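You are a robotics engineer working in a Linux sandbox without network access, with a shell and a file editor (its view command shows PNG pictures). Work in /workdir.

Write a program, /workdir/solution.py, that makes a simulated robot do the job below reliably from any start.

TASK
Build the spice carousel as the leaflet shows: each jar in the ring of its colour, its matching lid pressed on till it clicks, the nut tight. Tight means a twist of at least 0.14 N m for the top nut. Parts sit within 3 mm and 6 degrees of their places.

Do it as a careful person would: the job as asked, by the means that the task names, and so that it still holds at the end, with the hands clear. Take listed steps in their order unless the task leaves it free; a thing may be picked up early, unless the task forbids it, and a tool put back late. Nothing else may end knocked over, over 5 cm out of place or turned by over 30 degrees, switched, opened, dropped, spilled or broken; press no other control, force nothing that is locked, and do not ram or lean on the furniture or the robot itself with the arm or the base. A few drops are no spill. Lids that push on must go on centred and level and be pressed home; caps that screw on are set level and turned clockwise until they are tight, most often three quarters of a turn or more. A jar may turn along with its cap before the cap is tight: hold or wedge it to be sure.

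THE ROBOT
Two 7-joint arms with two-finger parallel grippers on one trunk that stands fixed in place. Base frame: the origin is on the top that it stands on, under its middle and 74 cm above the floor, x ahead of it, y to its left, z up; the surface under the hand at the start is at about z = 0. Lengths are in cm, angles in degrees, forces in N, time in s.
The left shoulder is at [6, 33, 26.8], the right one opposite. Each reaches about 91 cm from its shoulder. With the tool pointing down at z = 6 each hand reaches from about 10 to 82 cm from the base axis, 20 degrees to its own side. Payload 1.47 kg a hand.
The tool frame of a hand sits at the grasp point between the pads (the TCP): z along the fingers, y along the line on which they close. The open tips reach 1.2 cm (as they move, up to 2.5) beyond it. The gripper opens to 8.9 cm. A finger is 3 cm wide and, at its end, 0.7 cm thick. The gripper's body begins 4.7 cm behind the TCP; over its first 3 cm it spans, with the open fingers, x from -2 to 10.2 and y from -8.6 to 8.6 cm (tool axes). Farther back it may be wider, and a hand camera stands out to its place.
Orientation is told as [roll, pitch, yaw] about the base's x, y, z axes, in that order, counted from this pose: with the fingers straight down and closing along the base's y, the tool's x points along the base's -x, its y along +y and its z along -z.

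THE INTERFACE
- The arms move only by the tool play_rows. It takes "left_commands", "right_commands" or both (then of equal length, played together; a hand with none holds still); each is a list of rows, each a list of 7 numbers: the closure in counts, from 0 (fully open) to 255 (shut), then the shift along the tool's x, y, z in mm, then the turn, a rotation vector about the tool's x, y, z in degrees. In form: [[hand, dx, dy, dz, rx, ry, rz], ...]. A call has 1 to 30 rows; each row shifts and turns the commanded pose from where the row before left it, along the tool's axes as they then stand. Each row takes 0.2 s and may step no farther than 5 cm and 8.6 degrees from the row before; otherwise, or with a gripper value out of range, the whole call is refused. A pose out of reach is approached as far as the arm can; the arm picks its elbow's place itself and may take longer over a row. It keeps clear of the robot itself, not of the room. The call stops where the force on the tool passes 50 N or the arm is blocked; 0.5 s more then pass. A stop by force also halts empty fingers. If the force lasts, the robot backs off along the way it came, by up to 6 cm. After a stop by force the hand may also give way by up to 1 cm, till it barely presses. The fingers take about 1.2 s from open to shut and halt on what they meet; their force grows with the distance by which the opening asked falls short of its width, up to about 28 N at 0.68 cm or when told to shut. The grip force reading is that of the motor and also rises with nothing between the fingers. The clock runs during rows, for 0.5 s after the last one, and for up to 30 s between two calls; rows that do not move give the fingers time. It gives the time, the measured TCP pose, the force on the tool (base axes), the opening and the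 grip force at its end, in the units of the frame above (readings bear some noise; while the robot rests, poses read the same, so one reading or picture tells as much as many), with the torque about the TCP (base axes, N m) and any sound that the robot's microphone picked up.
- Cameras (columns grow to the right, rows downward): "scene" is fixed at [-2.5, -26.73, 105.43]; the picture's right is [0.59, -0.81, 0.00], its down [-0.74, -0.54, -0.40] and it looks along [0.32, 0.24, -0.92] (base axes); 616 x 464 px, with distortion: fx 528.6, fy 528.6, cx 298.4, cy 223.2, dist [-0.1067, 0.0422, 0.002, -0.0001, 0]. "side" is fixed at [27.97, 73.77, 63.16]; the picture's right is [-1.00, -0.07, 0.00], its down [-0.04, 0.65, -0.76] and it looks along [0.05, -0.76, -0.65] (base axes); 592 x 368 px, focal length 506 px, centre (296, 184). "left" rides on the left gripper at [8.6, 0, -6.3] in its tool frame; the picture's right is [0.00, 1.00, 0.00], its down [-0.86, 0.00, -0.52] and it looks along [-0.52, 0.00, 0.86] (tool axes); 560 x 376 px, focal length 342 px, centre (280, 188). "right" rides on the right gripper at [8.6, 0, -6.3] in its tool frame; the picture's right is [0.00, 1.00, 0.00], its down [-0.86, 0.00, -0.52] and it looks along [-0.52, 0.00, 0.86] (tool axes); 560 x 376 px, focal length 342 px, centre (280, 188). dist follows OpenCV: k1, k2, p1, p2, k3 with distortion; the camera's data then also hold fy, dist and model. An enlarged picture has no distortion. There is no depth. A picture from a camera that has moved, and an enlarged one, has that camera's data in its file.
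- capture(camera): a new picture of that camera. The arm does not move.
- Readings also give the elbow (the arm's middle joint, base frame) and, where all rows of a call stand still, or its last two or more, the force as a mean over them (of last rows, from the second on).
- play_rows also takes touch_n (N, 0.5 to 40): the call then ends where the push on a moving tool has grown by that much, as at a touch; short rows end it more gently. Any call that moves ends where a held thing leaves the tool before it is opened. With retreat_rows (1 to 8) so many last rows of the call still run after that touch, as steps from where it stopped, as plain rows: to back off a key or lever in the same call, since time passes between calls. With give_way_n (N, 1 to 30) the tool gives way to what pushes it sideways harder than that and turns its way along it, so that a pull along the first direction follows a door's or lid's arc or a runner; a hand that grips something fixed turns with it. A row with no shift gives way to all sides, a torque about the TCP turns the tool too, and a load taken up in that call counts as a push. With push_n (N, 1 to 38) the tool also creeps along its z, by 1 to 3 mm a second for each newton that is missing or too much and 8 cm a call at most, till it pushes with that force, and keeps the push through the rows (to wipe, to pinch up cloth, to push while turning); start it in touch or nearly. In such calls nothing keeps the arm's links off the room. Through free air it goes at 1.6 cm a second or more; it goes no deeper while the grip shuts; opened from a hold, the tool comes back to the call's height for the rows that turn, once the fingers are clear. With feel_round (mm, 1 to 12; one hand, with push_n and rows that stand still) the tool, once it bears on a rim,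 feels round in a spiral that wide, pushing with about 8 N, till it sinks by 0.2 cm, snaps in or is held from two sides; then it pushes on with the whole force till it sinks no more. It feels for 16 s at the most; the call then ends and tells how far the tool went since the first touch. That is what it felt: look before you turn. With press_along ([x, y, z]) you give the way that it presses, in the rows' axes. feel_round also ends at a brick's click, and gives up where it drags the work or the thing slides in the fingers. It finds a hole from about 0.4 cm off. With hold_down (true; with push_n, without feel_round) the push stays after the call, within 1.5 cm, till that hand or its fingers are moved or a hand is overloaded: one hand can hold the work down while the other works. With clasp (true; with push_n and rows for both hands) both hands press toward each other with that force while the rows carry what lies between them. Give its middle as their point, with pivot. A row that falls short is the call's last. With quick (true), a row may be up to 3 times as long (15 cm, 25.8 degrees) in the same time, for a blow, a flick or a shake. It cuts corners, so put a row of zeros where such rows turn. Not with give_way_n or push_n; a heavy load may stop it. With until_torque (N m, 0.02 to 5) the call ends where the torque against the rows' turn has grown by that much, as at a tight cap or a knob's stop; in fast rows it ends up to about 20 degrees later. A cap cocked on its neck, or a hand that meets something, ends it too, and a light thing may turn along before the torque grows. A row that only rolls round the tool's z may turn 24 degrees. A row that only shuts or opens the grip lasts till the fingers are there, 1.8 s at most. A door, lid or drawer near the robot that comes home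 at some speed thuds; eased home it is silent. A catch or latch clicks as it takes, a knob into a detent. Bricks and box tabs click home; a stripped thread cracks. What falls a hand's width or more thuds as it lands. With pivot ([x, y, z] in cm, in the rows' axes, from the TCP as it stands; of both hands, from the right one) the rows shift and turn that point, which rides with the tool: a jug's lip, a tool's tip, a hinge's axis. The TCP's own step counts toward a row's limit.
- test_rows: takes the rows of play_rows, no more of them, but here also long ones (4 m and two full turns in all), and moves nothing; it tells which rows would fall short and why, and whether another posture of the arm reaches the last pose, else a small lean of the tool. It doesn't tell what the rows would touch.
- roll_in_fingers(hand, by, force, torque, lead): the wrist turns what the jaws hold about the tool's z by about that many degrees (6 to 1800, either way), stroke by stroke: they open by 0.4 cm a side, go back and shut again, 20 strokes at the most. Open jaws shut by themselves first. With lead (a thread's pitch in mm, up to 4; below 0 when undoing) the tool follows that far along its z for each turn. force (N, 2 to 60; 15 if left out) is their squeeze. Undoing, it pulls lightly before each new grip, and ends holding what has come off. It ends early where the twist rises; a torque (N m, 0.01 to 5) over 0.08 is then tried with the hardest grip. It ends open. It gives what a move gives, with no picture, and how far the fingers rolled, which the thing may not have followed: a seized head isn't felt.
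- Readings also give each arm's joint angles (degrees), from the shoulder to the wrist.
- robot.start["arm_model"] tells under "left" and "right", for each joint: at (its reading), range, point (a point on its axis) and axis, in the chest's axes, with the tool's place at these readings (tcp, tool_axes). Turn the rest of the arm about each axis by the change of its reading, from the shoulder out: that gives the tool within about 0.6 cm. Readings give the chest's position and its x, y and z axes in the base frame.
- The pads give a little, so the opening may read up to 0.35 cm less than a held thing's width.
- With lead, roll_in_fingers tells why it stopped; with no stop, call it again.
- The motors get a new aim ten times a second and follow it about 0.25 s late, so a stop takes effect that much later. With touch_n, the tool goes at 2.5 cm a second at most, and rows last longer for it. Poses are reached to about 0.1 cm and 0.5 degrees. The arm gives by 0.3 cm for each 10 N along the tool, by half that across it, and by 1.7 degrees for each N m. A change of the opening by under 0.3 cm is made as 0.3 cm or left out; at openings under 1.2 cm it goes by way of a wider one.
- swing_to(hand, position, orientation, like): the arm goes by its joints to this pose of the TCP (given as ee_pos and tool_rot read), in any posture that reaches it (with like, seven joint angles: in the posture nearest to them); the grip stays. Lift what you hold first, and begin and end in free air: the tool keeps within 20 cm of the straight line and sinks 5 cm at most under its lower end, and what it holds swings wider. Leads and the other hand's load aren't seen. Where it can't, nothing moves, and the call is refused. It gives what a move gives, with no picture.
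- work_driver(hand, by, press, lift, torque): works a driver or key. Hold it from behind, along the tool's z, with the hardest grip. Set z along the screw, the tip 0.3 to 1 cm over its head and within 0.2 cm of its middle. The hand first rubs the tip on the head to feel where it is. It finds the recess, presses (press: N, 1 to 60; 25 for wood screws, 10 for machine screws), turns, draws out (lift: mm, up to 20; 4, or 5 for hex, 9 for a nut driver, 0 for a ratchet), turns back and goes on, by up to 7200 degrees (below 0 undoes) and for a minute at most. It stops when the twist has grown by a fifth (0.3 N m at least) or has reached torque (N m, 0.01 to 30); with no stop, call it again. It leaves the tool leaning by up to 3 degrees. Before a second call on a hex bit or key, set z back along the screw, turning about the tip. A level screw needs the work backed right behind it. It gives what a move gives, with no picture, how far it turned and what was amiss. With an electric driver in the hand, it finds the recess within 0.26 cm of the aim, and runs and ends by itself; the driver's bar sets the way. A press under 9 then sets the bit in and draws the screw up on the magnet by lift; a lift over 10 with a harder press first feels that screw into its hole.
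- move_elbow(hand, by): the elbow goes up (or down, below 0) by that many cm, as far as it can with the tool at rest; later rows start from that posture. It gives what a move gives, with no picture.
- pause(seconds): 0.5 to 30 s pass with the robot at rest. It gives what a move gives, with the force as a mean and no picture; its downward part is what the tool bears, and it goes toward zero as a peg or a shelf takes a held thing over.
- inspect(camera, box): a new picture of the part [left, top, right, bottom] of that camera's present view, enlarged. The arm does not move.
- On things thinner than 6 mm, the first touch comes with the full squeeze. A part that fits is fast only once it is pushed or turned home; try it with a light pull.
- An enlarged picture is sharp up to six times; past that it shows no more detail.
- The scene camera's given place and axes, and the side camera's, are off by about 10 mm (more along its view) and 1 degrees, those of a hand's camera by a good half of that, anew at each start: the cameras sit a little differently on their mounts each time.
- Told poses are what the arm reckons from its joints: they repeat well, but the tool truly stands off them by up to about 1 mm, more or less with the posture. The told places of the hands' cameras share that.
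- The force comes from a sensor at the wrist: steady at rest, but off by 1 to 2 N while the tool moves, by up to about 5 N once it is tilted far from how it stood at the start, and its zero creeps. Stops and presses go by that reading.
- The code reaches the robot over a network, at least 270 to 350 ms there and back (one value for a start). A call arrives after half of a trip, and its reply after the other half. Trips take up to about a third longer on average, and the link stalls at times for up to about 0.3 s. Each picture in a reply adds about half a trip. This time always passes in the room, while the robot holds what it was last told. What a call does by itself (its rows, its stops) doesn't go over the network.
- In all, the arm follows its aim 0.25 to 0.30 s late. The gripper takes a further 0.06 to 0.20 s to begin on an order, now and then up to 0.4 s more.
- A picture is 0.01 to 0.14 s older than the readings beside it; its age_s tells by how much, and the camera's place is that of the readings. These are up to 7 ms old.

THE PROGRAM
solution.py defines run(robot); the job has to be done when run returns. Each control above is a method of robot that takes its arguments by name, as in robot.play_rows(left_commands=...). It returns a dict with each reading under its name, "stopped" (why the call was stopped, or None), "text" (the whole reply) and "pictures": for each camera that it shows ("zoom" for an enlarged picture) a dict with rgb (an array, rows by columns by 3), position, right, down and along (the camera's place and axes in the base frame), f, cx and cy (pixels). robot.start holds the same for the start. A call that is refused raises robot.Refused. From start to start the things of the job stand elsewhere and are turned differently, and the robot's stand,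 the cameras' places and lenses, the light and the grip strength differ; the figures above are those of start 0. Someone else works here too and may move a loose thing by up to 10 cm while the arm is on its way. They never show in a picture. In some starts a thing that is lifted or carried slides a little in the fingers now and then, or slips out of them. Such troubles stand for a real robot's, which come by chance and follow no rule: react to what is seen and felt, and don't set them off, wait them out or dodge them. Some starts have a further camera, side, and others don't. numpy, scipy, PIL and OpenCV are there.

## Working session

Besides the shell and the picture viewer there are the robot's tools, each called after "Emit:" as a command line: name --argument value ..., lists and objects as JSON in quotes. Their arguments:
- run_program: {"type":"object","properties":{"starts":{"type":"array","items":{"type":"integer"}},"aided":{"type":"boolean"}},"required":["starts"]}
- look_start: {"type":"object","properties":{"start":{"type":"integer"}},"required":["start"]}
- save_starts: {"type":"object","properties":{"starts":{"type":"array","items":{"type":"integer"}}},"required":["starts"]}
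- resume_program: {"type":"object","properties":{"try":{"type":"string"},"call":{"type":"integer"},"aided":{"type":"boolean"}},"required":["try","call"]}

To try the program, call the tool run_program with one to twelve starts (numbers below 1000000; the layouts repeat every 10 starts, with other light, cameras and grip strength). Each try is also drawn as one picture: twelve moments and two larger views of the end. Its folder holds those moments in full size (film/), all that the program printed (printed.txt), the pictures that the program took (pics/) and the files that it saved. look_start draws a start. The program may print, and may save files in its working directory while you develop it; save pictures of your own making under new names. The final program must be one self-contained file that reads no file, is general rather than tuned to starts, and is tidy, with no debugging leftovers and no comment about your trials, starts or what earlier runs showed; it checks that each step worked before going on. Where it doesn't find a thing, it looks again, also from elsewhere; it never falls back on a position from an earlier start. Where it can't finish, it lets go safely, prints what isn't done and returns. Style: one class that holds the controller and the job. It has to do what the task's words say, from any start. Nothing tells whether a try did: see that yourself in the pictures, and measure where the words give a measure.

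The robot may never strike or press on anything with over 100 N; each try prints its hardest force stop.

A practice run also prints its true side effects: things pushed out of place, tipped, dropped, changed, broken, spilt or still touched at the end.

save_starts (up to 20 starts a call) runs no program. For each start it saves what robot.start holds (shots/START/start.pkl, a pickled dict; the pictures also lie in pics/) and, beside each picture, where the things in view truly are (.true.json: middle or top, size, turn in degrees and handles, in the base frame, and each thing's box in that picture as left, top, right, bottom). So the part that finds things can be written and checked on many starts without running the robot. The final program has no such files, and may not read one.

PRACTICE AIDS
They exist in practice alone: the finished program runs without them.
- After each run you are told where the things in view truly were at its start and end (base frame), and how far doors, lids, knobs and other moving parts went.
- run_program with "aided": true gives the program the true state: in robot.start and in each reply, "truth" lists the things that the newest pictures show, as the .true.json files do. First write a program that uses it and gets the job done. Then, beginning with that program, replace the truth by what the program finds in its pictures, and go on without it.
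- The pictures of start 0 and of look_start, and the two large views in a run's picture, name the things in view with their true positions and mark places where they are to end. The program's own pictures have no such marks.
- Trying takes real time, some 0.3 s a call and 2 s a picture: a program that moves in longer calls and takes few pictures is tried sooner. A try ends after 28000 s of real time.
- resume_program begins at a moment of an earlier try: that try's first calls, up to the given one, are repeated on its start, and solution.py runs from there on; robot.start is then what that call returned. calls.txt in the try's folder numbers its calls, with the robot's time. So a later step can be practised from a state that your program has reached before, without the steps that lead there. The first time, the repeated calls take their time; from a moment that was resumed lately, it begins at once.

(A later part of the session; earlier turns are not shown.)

```bash
cd /workdir; cat > ctl.py <<'EOF'
import numpy as np, cv2, pickle, time
from scipy.spatial.transform import Rotation as Rot
R0=np.diag([-1.,1.,-1.])
def rot(rpy): return Rot.from_euler('xyz',rpy,degrees=True).as_matrix()@R0
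class C:
    def __init__(s,robot):
        s.r=robot; s.last=robot.start; s.grip={'left':0,'right':0}
        s.p={h:np.array(s.last[h+'_ee_pos'],float) for h in s.grip}
        s.R={h:rot(s.last[h+'_tool_rot']) for h in s.grip}
    def sync(s,h):
        s.p[h]=np.array(s.last[h+'_ee_pos'],float); s.R[h]=rot(s.last[h+'_tool_rot'])
    def rows(s,h,p,R,step=4.,ang=8.):
        p0,Ra=s.p[h],s.R[h]
        rv=Rot.from_matrix(Ra.T@R).as_rotvec()
        n=max(1,int(np.ceil(max(np.linalg.norm(p-p0)/step,np.degrees(np.linalg.norm(rv))/ang))))
        out=[]
        for i in range(n):
            Ri=Ra@Rot.from_rotvec(rv*i/n).as_matrix()
            out.append([s.grip[h]]+[float(x) for x in Ri.T@(p-p0)/n*10]+[float(x) for x in np.degrees(rv)/n])
        return out
    def go(s,h,p,rpy=None,step=4.,ang=8.,**kw):
        p=np.array(p,float); R=s.R[h] if rpy is None else rot(rpy)
        rows=s.rows(h,p,R,step,ang)
        for i in range(0,len(rows),30):
            s.last=s.r.play_rows(**{h+'_commands':rows[i:i+30]},**kw)
            if s.last['stopped']: print('STOP',s.last['stopped']); s.sync(h); return s.last
        s.p[h],s.R[h]=p,R
        return s.last
    def setgrip(s,h,g):
        s.grip[h]=g
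        s.last=s.r.play_rows(**{h+'_commands':[[g,0,0,0,0,0,0]]}); return s.last
EOF
cat ctl.py > solution.py; cat >> solution.py <<'EOF'
def run(robot):
    c=C(robot)
    t=time.time()
    r=c.go('left',[35,45,35],[0,0,0]); print(r['text']); print(r['pictures'].keys(), time.time()-t)
    r=c.go('right',[40,-10,35],[0,-35,0]); print(r['text'])
    r=robot.capture(camera='right'); print(r['text'],r.keys())
    for b in ([0,0,280,188],[280,0,560,188],[0,100,280,288],[280,100,560,288],[140,50,420,238]):
        t=time.time()
        r=robot.inspect(camera='right',box=b); print(r['text'],{k:(v if k!='rgb' else v.shape) for k,v in r['pictures']['zoom'].items()},time.time()-t)
    r=c.go('right',[25,-55,35],[0,0,0]); print(r['text'])
    r=robot.capture(camera='scene')
    for b in ([320,10,450,110],[310,70,440,170],[400,40,560,160],[390,110,530,215],[315,180,410,270],[360,210,520,400]):
        r=robot.inspect(camera='scene',box=b)
    for g in (0,32,64,96,128,160,192,224,255):
        r=c.setgrip('left',g); print(g,r['left_opening'],r['left_gripper_force'],r['time_s'],r['pictures'].keys())
EOF
```

```text
(no output)
```

Emit:
run_program --starts '[0]' --aided true

```text
start 0: the program ran to its end; ended at 26 s after 25 calls; force stops 0; side effects: none; picture: runs/002_start0/film.png
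truly, at the start (base frame, cm): carousel foot middle [39.9, -11.7, 8.4], turned -7.0 degrees; thrust washer middle [24.8, -33.3, 0.9], turned 152.0 degrees; spice turntable middle [41.4, -38.0, 2.4], turned -90.0 degrees; bamboo sleeve middle [16.9, -37.0, 4.2], turned 164.0 degrees; cayenne jar middle [42.0, 15.4, 4.4], turned 90.0 degrees; mace jar middle [33.8, 14.7, 4.4], turned -90.0 degrees; turmeric jar middle [49.5, 5.5, 4.4], turned -97.0 degrees; thyme jar middle [9.4, 23.6, 4.0], turned -93.0 degrees; poppy jar middle [34.8, 7.9, 4.4], turned 1.0 degrees; sumac jar middle [49.9, 11.7, 4.4], turned 83.0 degrees; nigella jar middle [13.3, 4.9, 4.0], turned -7.0 degrees; sesame jar middle [33.8, 0.4, 4.0], turned 113.0 degrees; top nut middle [25.4, -45.5, 2.2], turned -90.0 degrees; red jar lid middle [33.8, 22.3, 1.2], turned -90.0 degrees; orange jar lid middle [49.0, 29.9, 1.2], turned -90.0 degrees; yellow jar lid middle [41.4, 22.3, 1.2], turned -90.0 degrees
truly, at the end (base frame, cm): carousel foot middle [39.9, -11.7, 8.4], turned -7.0 degrees; thrust washer middle [24.8, -33.3, 0.9], turned 152.0 degrees; spice turntable middle [41.4, -38.0, 2.4], turned -90.0 degrees; bamboo sleeve middle [16.9, -37.0, 4.2], turned 164.0 degrees; cayenne jar middle [42.0, 15.4, 4.4], turned 90.0 degrees; mace jar middle [33.8, 14.7, 4.4], turned -90.0 degrees; turmeric jar middle [49.5, 5.5, 4.4], turned -97.0 degrees; thyme jar middle [9.4, 23.6, 4.0], turned -93.0 degrees; poppy jar middle [34.8, 7.9, 4.4], turned 1.0 degrees; sumac jar middle [49.9, 11.7, 4.4], turned 83.0 degrees; nigella jar middle [13.3, 4.9, 4.0], turned -7.0 degrees; sesame jar middle [33.8, 0.4, 4.0], turned 113.0 degrees; top nut middle [25.4, -45.5, 2.2], turned -90.0 degrees;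 red jar lid middle [33.8, 22.3, 1.2], turned -90.0 degrees; orange jar lid middle [49.0, 29.9, 1.2], turned -90.0 degrees; yellow jar lid middle [41.4, 22.3, 1.2], turned -90.0 degrees
.    , 0.0029]), 'down': array([ 0.4079, -0.0038,  0.913 ]), 'along': array([ 0.913 , -0.0013, -0.4079]), 'f': 683.4, 'cx': 560.0, 'cy': 376.0, 'age_s': 0.052, 'rgb': (376, 560, 3)} 0.7758543491363525
2.00 times; it has an f, cx and cy of its own {'position': array([ 29.29, -10.07,  35.31]), 'right': array([0.0029, 1.    , 0.0029]), 'down': array([ 0.4079, -0.0039,  0.913 ]), 'along': array([ 0.913 , -0.0014, -0.4079]), 'f': 683.4, 'cx': 0.0, 'cy': 376.0, 'age_s': 0.041, 'rgb': (376, 560, 3)} 1.0463840961456299
2.00 times; it has an f, cx and cy of its own {'position': array([ 29.29, -10.07,  35.31]), 'right': array([0.0028, 1.    , 0.0029]), 'down': array([ 0.4079, -0.0038,  0.913 ]), 'along': array([ 0.913 , -0.0013, -0.4079]), 'f': 683.4, 'cx': 560.0, 'cy': 176.0, 'age_s': 0.026, 'rgb': (376, 560, 3)} 0.937169075012207
2.00 times; it has an f, cx and cy of its own {'position': array([ 29.29, -10.07,  35.31]), 'right': array([0.0028, 1.    , 0.0028]), 'down': array([ 0.4079, -0.0038,  0.913 ]), 'along': array([ 0.913 , -0.0013, -0.4079]), 'f': 683.4, 'cx': 0.0, 'cy': 176.0, 'age_s': 0.051, 'rgb': (376, 560, 3)} 0.7257485389709473
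2.00 times; it has an f, cx and cy of its own {'position': array([ 29.29, -10.07,  35.31]), 'right': array([0.0028, 1.    , 0.0029]), 'down': array([ 0.4079, -0.0038,  0.913 ]), 'along': array([ 0.913 , -0.0013, -0.4079]), 'f': 683.4, 'cx': 280.0, 'cy': 276.0, 'age_s': 0.034, 'rgb': (376, 560, 3)} 0.7528641223907471
time_s: 10.4
left_ee_pos: [34.99, 44.95, 34.95]
left_tool_rot: [-0.1, -0.1, 0.1]
left_ft_force: [0.1, -0.2, 0.1]
left_ft_torque: [0.02, 0.01, 0.0]
left_opening: 8.88
left_gripper_force: 0.1
left_joint angles: [56.6, -58.4, -43.3, 122.7, -37.0, 103.7, -159.8]
left_elbow: [-3.61, 54.2, 45.39]
right_ee_pos: [24.98, -54.97, 35.0]
right_tool_rot: [0.2, 0.1, 0.1]
right_ft_force: [0.1, -0.1, 0.2]
right_ft_torque: [0.02, 0.01, -0.02]
right_opening: 8.88
right_gripper_force: 0.1
right_joint angles: [54.8, -81.1, -37.5, 121.8, -47.6, 125.8, -164.8]
right_elbow: [-7.68, -57.98, 35.39]
right joints allow a turn about the tool's z of: [360.0, -40.0]
chest position: [-0.0, 0.02, 26.8]
chest axes: [[1.0, -0.0001, 0.0], [0.0001, 1.0, 0.0], [0.0, 0.0, 1.0]]
0 8.88 0.1 14.9 dict_keys([])
32 7.81 0.1 16.4 dict_keys([])
64 6.69 0.1 17.6 dict_keys([])
96 5.6 0.0 18.9 dict_keys([])
128 4.4 0.1 20.4 dict_keys([])
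160 3.28 0.1 21.9 dict_keys([])
192 2.21 0.1 23.4 dict_keys([])
224 1.09 0.1 24.6 dict_keys([])
255 0.0 22.9 26.2 dict_keys([])
```

```bash
cd /workdir; ls runs/002_start0 runs/002_start0/pics runs/002_start0/film; head -50 runs/002_start0/printed.txt; cat runs/002_start0/calls.txt | head; python3 -c "
from PIL import Image
import glob
fs=sorted(glob.glob('runs/002_start0/pics/*zoom*.png'))
print(fs)
ims=[Image.open(f) for f in fs]
o=Image.new('RGB',(1680,752))
for k,i in enumerate(ims[:5]): o.paste(i,((k%3)*560,(k//3)*376))
o.save('view/a.png')
o=Image.new('RGB',(1848,928))
for k,i in enumerate(ims[5:]): o.paste(i,((k%3)*616,(k//3)*464))
o.save('view/b.png')
"
```

```text
runs/002_start0:
calls.txt
film
film.png
pics
printed.txt
solution.py

runs/002_start0/film:
00_0s.png
01_0s.png
02_5s.png
03_5s.png
04_11s.png
05_11s.png
06_16s.png
07_16s.png
08_22s.png
09_22s.png
10_26s.png
11_26s.png

runs/002_start0/pics:
000_left.json
000_left.png
000_right.json
000_right.png
000_scene.json
000_scene.png
000_side.json
000_side.png
003_right.json
003_right.png
004_zoom.json
004_zoom.png
005_zoom.json
005_zoom.png
007_zoom.json
007_zoom.png
008_zoom.json
008_zoom.png
009_zoom.json
009_zoom.png
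011_scene.json
011_scene.png
012_zoom.json
012_zoom.png
013_zoom.json
013_zoom.png
014_zoom.json
014_zoom.png
015_zoom.json
015_zoom.png
016_zoom.json
016_zoom.png
017_zoom.json
017_zoom.png
time_s: 2.2
left_ee_pos: [34.95, 44.98, 34.97]
left_tool_rot: [-0.2, -0.3, 0.1]
left_ft_force: [0.2, 0.2, -0.2]
left_ft_torque: [-0.02, 0.03, 0.0]
left_opening: 8.88
left_gripper_force: 0.1
left_joint angles: [56.5, -58.7, -43.2, 122.7, -37.0, 103.7, -159.8]
left_elbow: [-3.71, 54.21, 45.3]
right_ee_pos: [43.26, -16.44, 27.5]
right_tool_rot: [0.0, 0.0, 0.0]
right_ft_force: [0.1, 0.0, 0.0]
right_ft_torque: [0.0, 0.01, 0.0]
right_opening: 8.88
right_gripper_force: 0.1
right_joint angles: [82.9, -22.8, -50.9, 122.5, -18.3, 73.2, -140.3]
right_elbow: [9.0, -41.7, 55.12]
left joints allow a turn about the tool's z of: [60.0, -360.0]
chest position: [-0.0, 0.02, 26.8]
chest axes: [[1.0, 0.0001, 0.0], [-0.0001, 1.0, 0.0], [0.0, 0.0, 1.0]]
dict_keys([]) 3.6832499504089355
time_s: 4.0
left_ee_pos: [34.99, 44.96, 34.95]
left_tool_rot: [-0.1, -0.1, 0.1]
left_ft_force: [0.1, -0.2, 0.1]
left_ft_torque: [0.03, 0.01, 0.0]
left_opening: 8.88
left_gripper_force: 0.2
left_joint angles: [56.6, -58.4, -43.3, 122.6, -37.0, 103.8, -159.8]
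left_elbow: [-3.61, 54.2, 45.39]
right_ee_pos: [40.0, -9.96, 35.03]
right_tool_rot: [0.1, -34.8, -0.3]
right_ft_force: [-0.3, -0.4, -0.3]
right_ft_torque: [0.05, -0.09, 0.02]
right_opening: 8.88
right_gripper_force: 0.0
right_joint angles: [72.5, -35.6, -20.5, 136.1, -45.3, 62.3, -110.0]
right_elbow: [3.8, -46.02, 53.5]
right joints allow a turn about the tool's z of: [360.0, -70.0]
chest position: [-0.0, 0.02, 26.8]
chest axes: [[1.0, -0.0001, 0.0], [0.0001, 1.0, 0.0], [0.0, 0.0, 1.0]]
taken dict_keys(['stopped', 'text', 'taken', 'truth', 'pictures'])
2.00 times; it has an f, cx and cy of its own {'position': array([ 29.29, -10.07,  35.31]), 'right': array([0.0028, 1.    , 0.0029]), 'down': array([ 0.4079, -0.0038,  0.913 ]), 'along': array([ 0.913 , -0.0013, -0.4079]), 'f': 683.4, 'cx': 560.0, 'cy': 376.0, 'age_s': 0.052, 'rgb': (376, 560, 3)} 0.7758543491363525
2.00 times; it has an f, cx and cy of its own {'position': array([ 29.29, -10.07,  35.31]), 'right': array([0.0029, 1.    , 0.0029]), 'down': array([ 0.4079, -0.0039,  0.913 ]), 'along': array([ 0.913 , -0.0014, -0.4079]), 'f': 683.4, 'cx': 0.0, 'cy': 376.0, 'age_s': 0.041, 'rgb': (376, 560, 3)} 1.0463840961456299
2.00 times; it has an f, cx and cy of its own {'position': array([ 29.29, -10.07,  35.31]), 'right': array([0.0028, 1.    , 0.0029]), 'down': array([ 0.4079, -0.0038,  0.913 ]), 'along': array([ 0.913 , -0.0013, -0.4079]), 'f': 683.4, 'cx': 560.0, 'cy': 176.0, 'age_s': 0.026, 'rgb': (376, 560, 3)} 0.937169075012207
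2.00 times; it has an f, cx and cy of its own {'position': array([ 29.29, -10.07,  35.31]), 'right': array([0.0028, 1.    , 0.0028]), 'down': array([ 0.4079, -0.0038,  0.913 ]), 'along': array([ 0.913 , -0.0013, -0.4079]), 'f': 683.4, 'cx': 0.0, 'cy': 176.0, 'age_s': 0.051, 'rgb': (376, 560, 3)} 0.7257485389709473
2.00 times; it has an f, cx and cy of its own {'position': array([ 29.29, -10.07,  35.31]), 'right': array([0.0028, 1.    , 0.0029]), 'down': array([ 0.4079, -0.0038,  0.913 ]), 'along': array([ 0.913 , -0.0013, -0.4079]), 'f': 683.4, 'cx': 280.0, 'cy': 276.0, 'age_s': 0.034, 'rgb': (376, 560, 3)} 0.7528641223907471
time_s: 10.4
left_ee_pos: [34.99, 44.95, 34.95]
left_tool_rot: [-0.1, -0.1, 0.1]
1 2.2 s play_rows
2 4.0 s play_rows
3 4.4 s capture
4 4.9 s inspect
5 5.4 s inspect
6 5.9 s inspect
7 6.3 s inspect
8 6.8 s inspect
9 10.4 s play_rows
10 10.8 s capture
['runs/002_start0/pics/004_zoom.png', 'runs/002_start0/pics/005_zoom.png', 'runs/002_start0/pics/007_zoom.png', 'runs/002_start0/pics/008_zoom.png', 'runs/002_start0/pics/009_zoom.png', 'runs/002_start0/pics/012_zoom.png', 'runs/002_start0/pics/013_zoom.png', 'runs/002_start0/pics/014_zoom.png', 'runs/002_start0/pics/015_zoom.png', 'runs/002_start0/pics/016_zoom.png', 'runs/002_start0/pics/017_zoom.png']
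```

View /workdir/view/a.png

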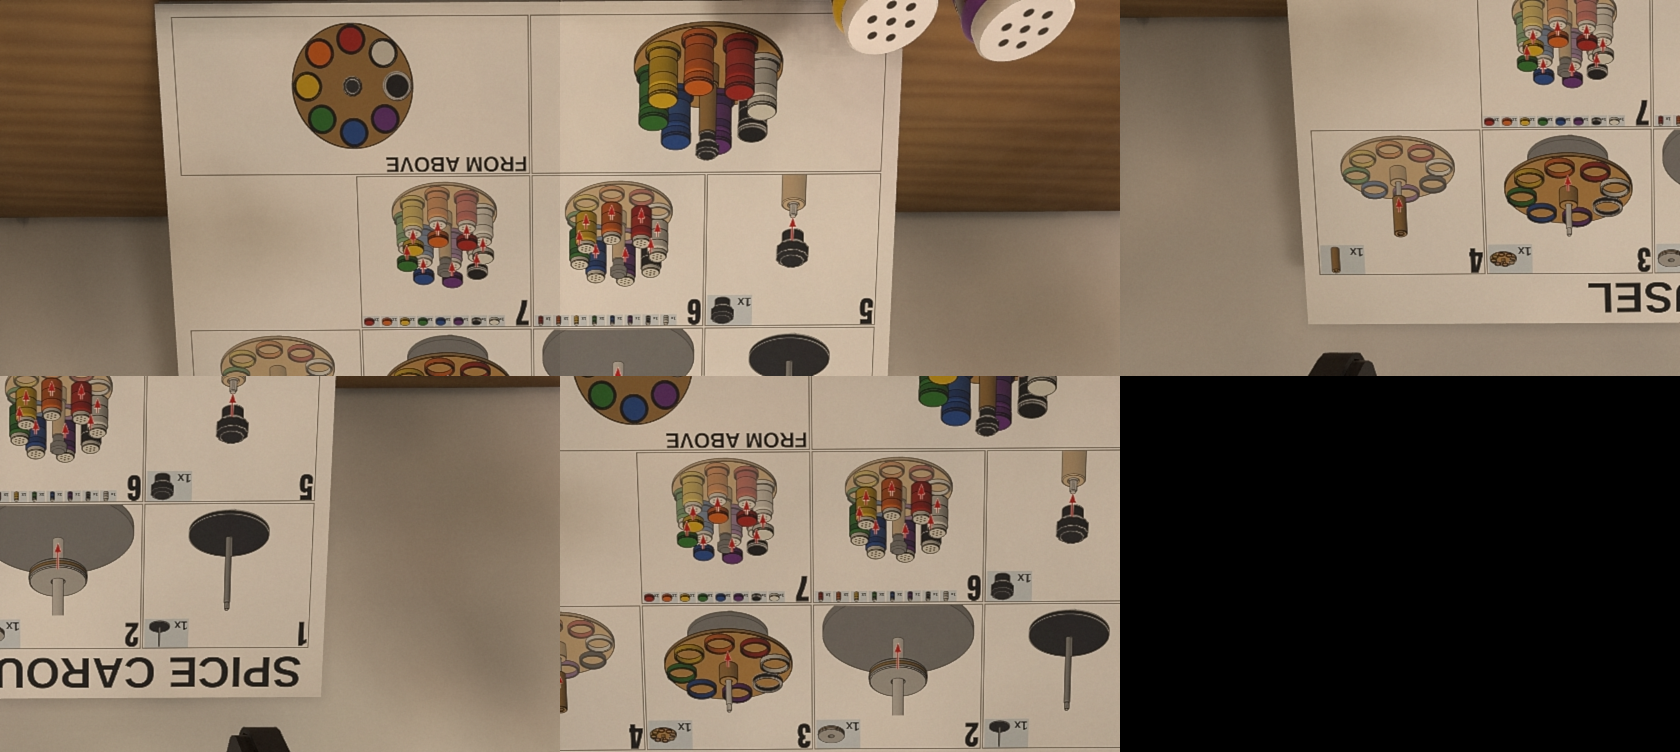

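View /workdir/view/b.png

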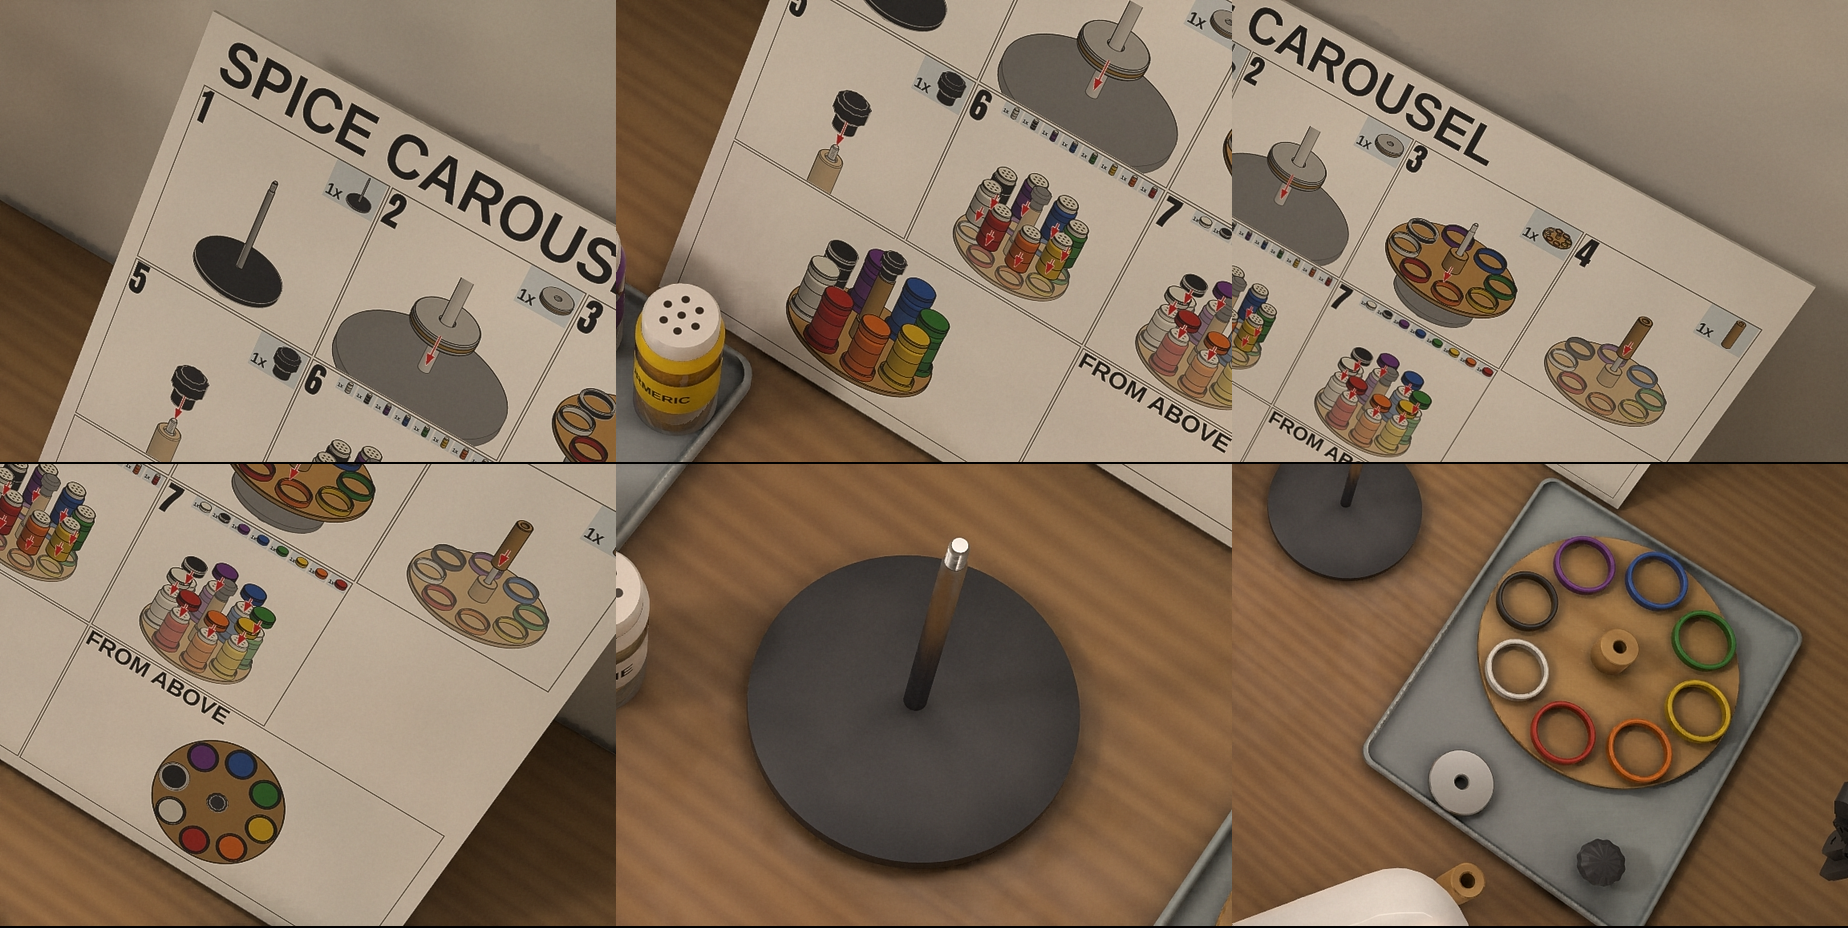

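```bash
cd /workdir; cat ctl.py > solution.py; cat >> solution.py <<'EOF'
PICS={}
def shot(c,name,cam,box=None):
    if box is None: p=c.r.capture(camera=cam)['pictures'][cam]
    else: p=c.r.inspect(camera=cam,box=box)['pictures']['zoom']
    PICS[name]=dict(p,state={k:v for k,v in c.last.items() if k not in('pictures','text')})
def proj(p,X):
    d=np.array(X)-p['position']; z=d@p['along']
    return p['cx']+p['f']*(d@p['right'])/z,p['cy']+p['f']*(d@p['down'])/z,z
def zoom(c,name,cam,X,half):
    h=cam; R=rot(c.last[h+'_tool_rot']); P=np.array(c.last[h+'_ee_pos'])
    p=dict(position=P+R@[8.6,0,-6.3],right=R@[0,1,0],down=R@[-.857,0,-.516],along=R@[-.516,0,.857],f=341.7,cx=280,cy=188)
    u,v,z=proj(p,X); hh=half*341.7/z; hw=hh*560/376
    u=np.clip(u,hw,560-hw); v=np.clip(v,hh,376-hh)
    shot(c,name,cam,[int(u-hw),int(v-hh),int(u+hw),int(v+hh)])
def run(robot):
    c=C(robot)
    c.go('left',[35,22,28],[0,0,0])
    r=c.go('right',[35,-14,40],[0,-59,90]); print(r['text'])
    shot(c,'g0','right'); zoom(c,'g_side','right',[33,22,36],13)
    c.setgrip('left',128)
    c.go('left',[35,22,28],[0,0,90]); 
    zoom(c,'g_front43','right',[35,22,34],10)
    c.setgrip('left',0)
    zoom(c,'g_front89','right',[35,22,34],10)
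    c.go('right',[40,-25,25],[0,0,0])
    c.go('left',[35,35,30],[0,0,0])
    c.go('right',[40,-11.7,22],[0,0,0]); shot(c,'rod0','right'); zoom(c,'rod_tip','right',[39.9,-11.7,16],2.5)
    c.go('right',[25,-11.7,20],[0,-35,0]); shot(c,'rod1','right'); zoom(c,'rod_tip2','right',[39.9,-11.7,15.5],2.5); zoom(c,'foot','right',[39.9,-11.7,1],6)
    c.go('right',[28,-38,20],[0,0,0]); shot(c,'tray','right')
    zoom(c,'washer','right',[24.8,-33.3,1],3.5); zoom(c,'nut','right',[25.4,-45.5,2],3.5);zoom(c,'hub','right',[41.4,-38,3],3.5);zoom(c,'ring','right',[34,-35,2],4)
    c.go('right',[40,-38,18],[0,0,0]); shot(c,'tt','right'); zoom(c,'hub2','right',[41.4,-38,4],3)
    c.go('right',[38,-38,16],[0,-20,180]); shot(c,'tray2','right'); print(c.last['text'])
    zoom(c,'washer2','right',[24.8,-33.3,1],3.5); zoom(c,'nut2','right',[25.4,-45.5,2],3.5); zoom(c,'sleeve2','right',[16.9,-37,4.5],5.5)
    c.go('right',[38,-45,30],[0,0,0])
    c.go('left',[26,12,18],[0,-20,0]); shot(c,'jars','left'); zoom(c,'jar','left',[33.8,14.7,4.5],5.5); zoom(c,'jar2','left',[33.8,0.4,4.5],5.5); zoom(c,'lid','left',[33.8,22.3,1.2],3)
    c.go('left',[38,15,45],[0,25,0]); shot(c,'survey','left'); print(c.last['text'])
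    pickle.dump(PICS,open('pics.pkl','wb'))
EOF
cat > mont.py <<'EOF'
import sys,pickle,cv2,numpy as np
def mont(ims,cols,out,names=None,scale=1):
    ims=[cv2.resize(i,None,fx=scale,fy=scale,interpolation=cv2.INTER_AREA if scale<1 else cv2.INTER_CUBIC) for i in ims]
    H=max(i.shape[0] for i in ims);W=max(i.shape[1] for i in ims)
    o=np.zeros((H*((len(ims)+cols-1)//cols),W*cols,3),np.uint8)
    for k,i in enumerate(ims):
        y,x=(k//cols)*H,(k%cols)*W
        o[y:y+i.shape[0],x:x+i.shape[1]]=i
        if names: cv2.putText(o,str(names[k]),(x+4,y+16),0,.55,(0,255,0),1)
    cv2.imwrite(out,o[...,::-1])
if __name__=='__main__':
    P=pickle.load(open(sys.argv[1],'rb')); n=sys.argv[4:] or list(P)
    mont([P[k]['rgb'] for k in n],int(sys.argv[3]),sys.argv[2],n)
EOF
```

```text
(no output)
```

Emit:
run_program --starts '[0]'

```text
start 0: the program ran to its end; ended at 54 s after 40 calls; force stops 0; side effects: none; picture: runs/003_start0/film.png
truly, at the start (base frame, cm): carousel foot middle [39.9, -11.7, 8.4], turned -7.0 degrees; thrust washer middle [24.8, -33.3, 0.9], turned 152.0 degrees; spice turntable middle [41.4, -38.0, 2.4], turned -90.0 degrees; bamboo sleeve middle [16.9, -37.0, 4.2], turned 164.0 degrees; cayenne jar middle [42.0, 15.4, 4.4], turned 90.0 degrees; mace jar middle [33.8, 14.7, 4.4], turned -90.0 degrees; turmeric jar middle [49.5, 5.5, 4.4], turned -97.0 degrees; thyme jar middle [9.4, 23.6, 4.0], turned -93.0 degrees; poppy jar middle [34.8, 7.9, 4.4], turned 1.0 degrees; sumac jar middle [49.9, 11.7, 4.4], turned 83.0 degrees; nigella jar middle [13.3, 4.9, 4.0], turned -7.0 degrees; sesame jar middle [33.8, 0.4, 4.0], turned 113.0 degrees; top nut middle [25.4, -45.5, 2.2], turned -90.0 degrees; red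 jar lid middle [33.8, 22.3, 1.2], turned -90.0 degrees; orange jar lid middle [49.0, 29.9, 1.2], turned -90.0 degrees; yellow jar lid middle [41.4, 22.3, 1.2], turned -90.0 degrees
truly, at the end (base frame, cm): carousel foot middle [39.9, -11.7, 8.4], turned -7.0 degrees; thrust washer middle [24.8, -33.3, 0.9], turned 152.0 degrees; spice turntable middle [41.4, -38.0, 2.4], turned -90.0 degrees; bamboo sleeve middle [16.9, -37.0, 4.2], turned 164.0 degrees; cayenne jar middle [42.0, 15.4, 4.4], turned 90.0 degrees; mace jar middle [33.8, 14.7, 4.4], turned -90.0 degrees; turmeric jar middle [49.5, 5.5, 4.4], turned -97.0 degrees; thyme jar middle [9.4, 23.6, 4.0], turned -93.0 degrees; poppy jar middle [34.8, 7.9, 4.4], turned 1.0 degrees; sumac jar middle [49.9, 11.7, 4.4], turned 83.0 degrees; nigella jar middle [13.3, 4.9, 4.0], turned -7.0 degrees; sesame jar middle [33.8, 0.4, 4.0], turned 113.0 degrees; top nut middle [25.4, -45.5, 2.2], turned -90.0 degrees; red jar lid middle [33.8, 22.3, 1.2], turned -90.0 degrees; orange jar lid middle [49.0, 29.9, 1.2], turned -90.0 degrees; yellow jar lid middle [41.4, 22.3, 1.2], turned -90.0 degrees
rot: [-0.1, -0.1, 0.1]
left_ft_force: [0.1, -0.2, 0.0]
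left_ft_torque: [0.03, 0.0, 0.0]
left_opening: 8.88
left_gripper_force: 0.1
left_joint angles: [75.5, -46.8, -39.7, 136.7, -28.0, 83.3, -130.5]
left_elbow: [4.62, 51.79, 49.81]
right_ee_pos: [35.85, -14.16, 38.79]
right_tool_rot: [8.0, -53.4, 74.3]
right_ft_force: [0.8, 0.8, 0.0]
right_ft_torque: [-0.07, 0.08, 0.1]
right_opening: 8.88
right_gripper_force: 0.0
right_joint angles: [122.8, -116.0, -36.6, 139.3, -62.2, 89.6, -175.4]
right_elbow: [23.91, -55.0, 17.81]
right hand out of reach, approached as far as the arm can: row 13 (row 13: joint 2, 7 at its end (1 is at the shoulder); short by 0.4 cm and 4.0 degrees)
right joints allow a turn about the tool's z of: [360.0, 0.0]
chest position: [-0.0, 0.02, 26.8]
chest axes: [[1.0, 0.0001, 0.0], [-0.0001, 1.0, 0.0], [0.0, 0.0, 1.0]]
time_s: 39.2
left_ee_pos: [35.0, 34.99, 30.05]
left_tool_rot: [0.0, 0.2, 0.1]
left_ft_force: [-0.1, 0.0, -0.1]
left_ft_torque: [0.01, -0.01, -0.01]
left_opening: 8.88
left_gripper_force: 0.1
left_joint angles: [66.3, -60.7, -42.5, 134.4, -36.2, 96.8, -142.7]
left_elbow: [-0.3, 56.1, 44.47]
right_ee_pos: [34.19, -40.24, 18.28]
right_tool_rot: [10.7, 1.8, 53.6]
right_ft_force: [0.2, 0.4, -0.5]
right_ft_torque: [-0.03, 0.05, 0.02]
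right_opening: 8.88
right_gripper_force: 0.0
right_joint angles: [96.3, -115.7, -49.6, 135.9, -64.6, 137.9, -175.2]
right_elbow: [13.01, -60.29, 17.2]
right hand out of reach, approached as far as the arm can: row 9 (row 9: joint 2, 7 at its end (1 is at the shoulder); short by 0.2 cm and 7.0 degrees)
right joints allow a turn about the tool's z of: [360.0, 0.0]
chest position: [-0.0, 0.02, 26.8]
chest axes: [[1.0, 0.0001, 0.0], [-0.0001, 1.0, 0.0], [0.0, 0.0, 1.0]]
time_s: 53.7
left_ee_pos: [37.98, 14.9, 45.09]
left_tool_rot: [0.0, 24.7, 0.1]
left_ft_force: [0.1, 0.0, -0.1]
left_ft_torque: [0.01, 0.01, -0.01]
left_opening: 8.88
left_gripper_force: 0.0
left_joint angles: [86.2, 10.2, -73.9, 73.9, 17.8, 126.7, -161.7]
left_elbow: [11.5, 26.7, 55.4]
right_ee_pos: [33.71, -33.53, 32.46]
right_tool_rot: [-11.7, -21.5, -122.4]
right_ft_force: [-0.6, 0.3, 0.0]
right_ft_torque: [-0.04, -0.08, 0.04]
right_opening: 8.88
right_gripper_force: 0.0
right_joint angles: [77.0, -38.2, -50.4, 117.9, -25.7, 113.0, -20.7]
right_elbow: [6.51, -48.98, 51.89]
left joints allow a turn about the tool's z of: [10.0, -270.0]
chest position: [-0.0, 0.01, 26.8]
chest axes: [[1.0, -0.0001, 0.0], [0.0001, 1.0, 0.0], [0.0, 0.0, 1.0]]
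```

```bash
cd /workdir; ls runs/003_start0; python3 mont.py runs/003_start0/pics.pkl view/a.png 3 g_side g_front43 g_front89 rod0 rod_tip rod_tip2 foot tray washer nut hub ring;  python3 mont.py runs/003_start0/pics.pkl view/b.png 3 tt hub2 tray2 jars jar jar2 lid survey rod1
```

```text
calls.txt
film
film.png
pics
pics.pkl
printed.txt
solution.py
```

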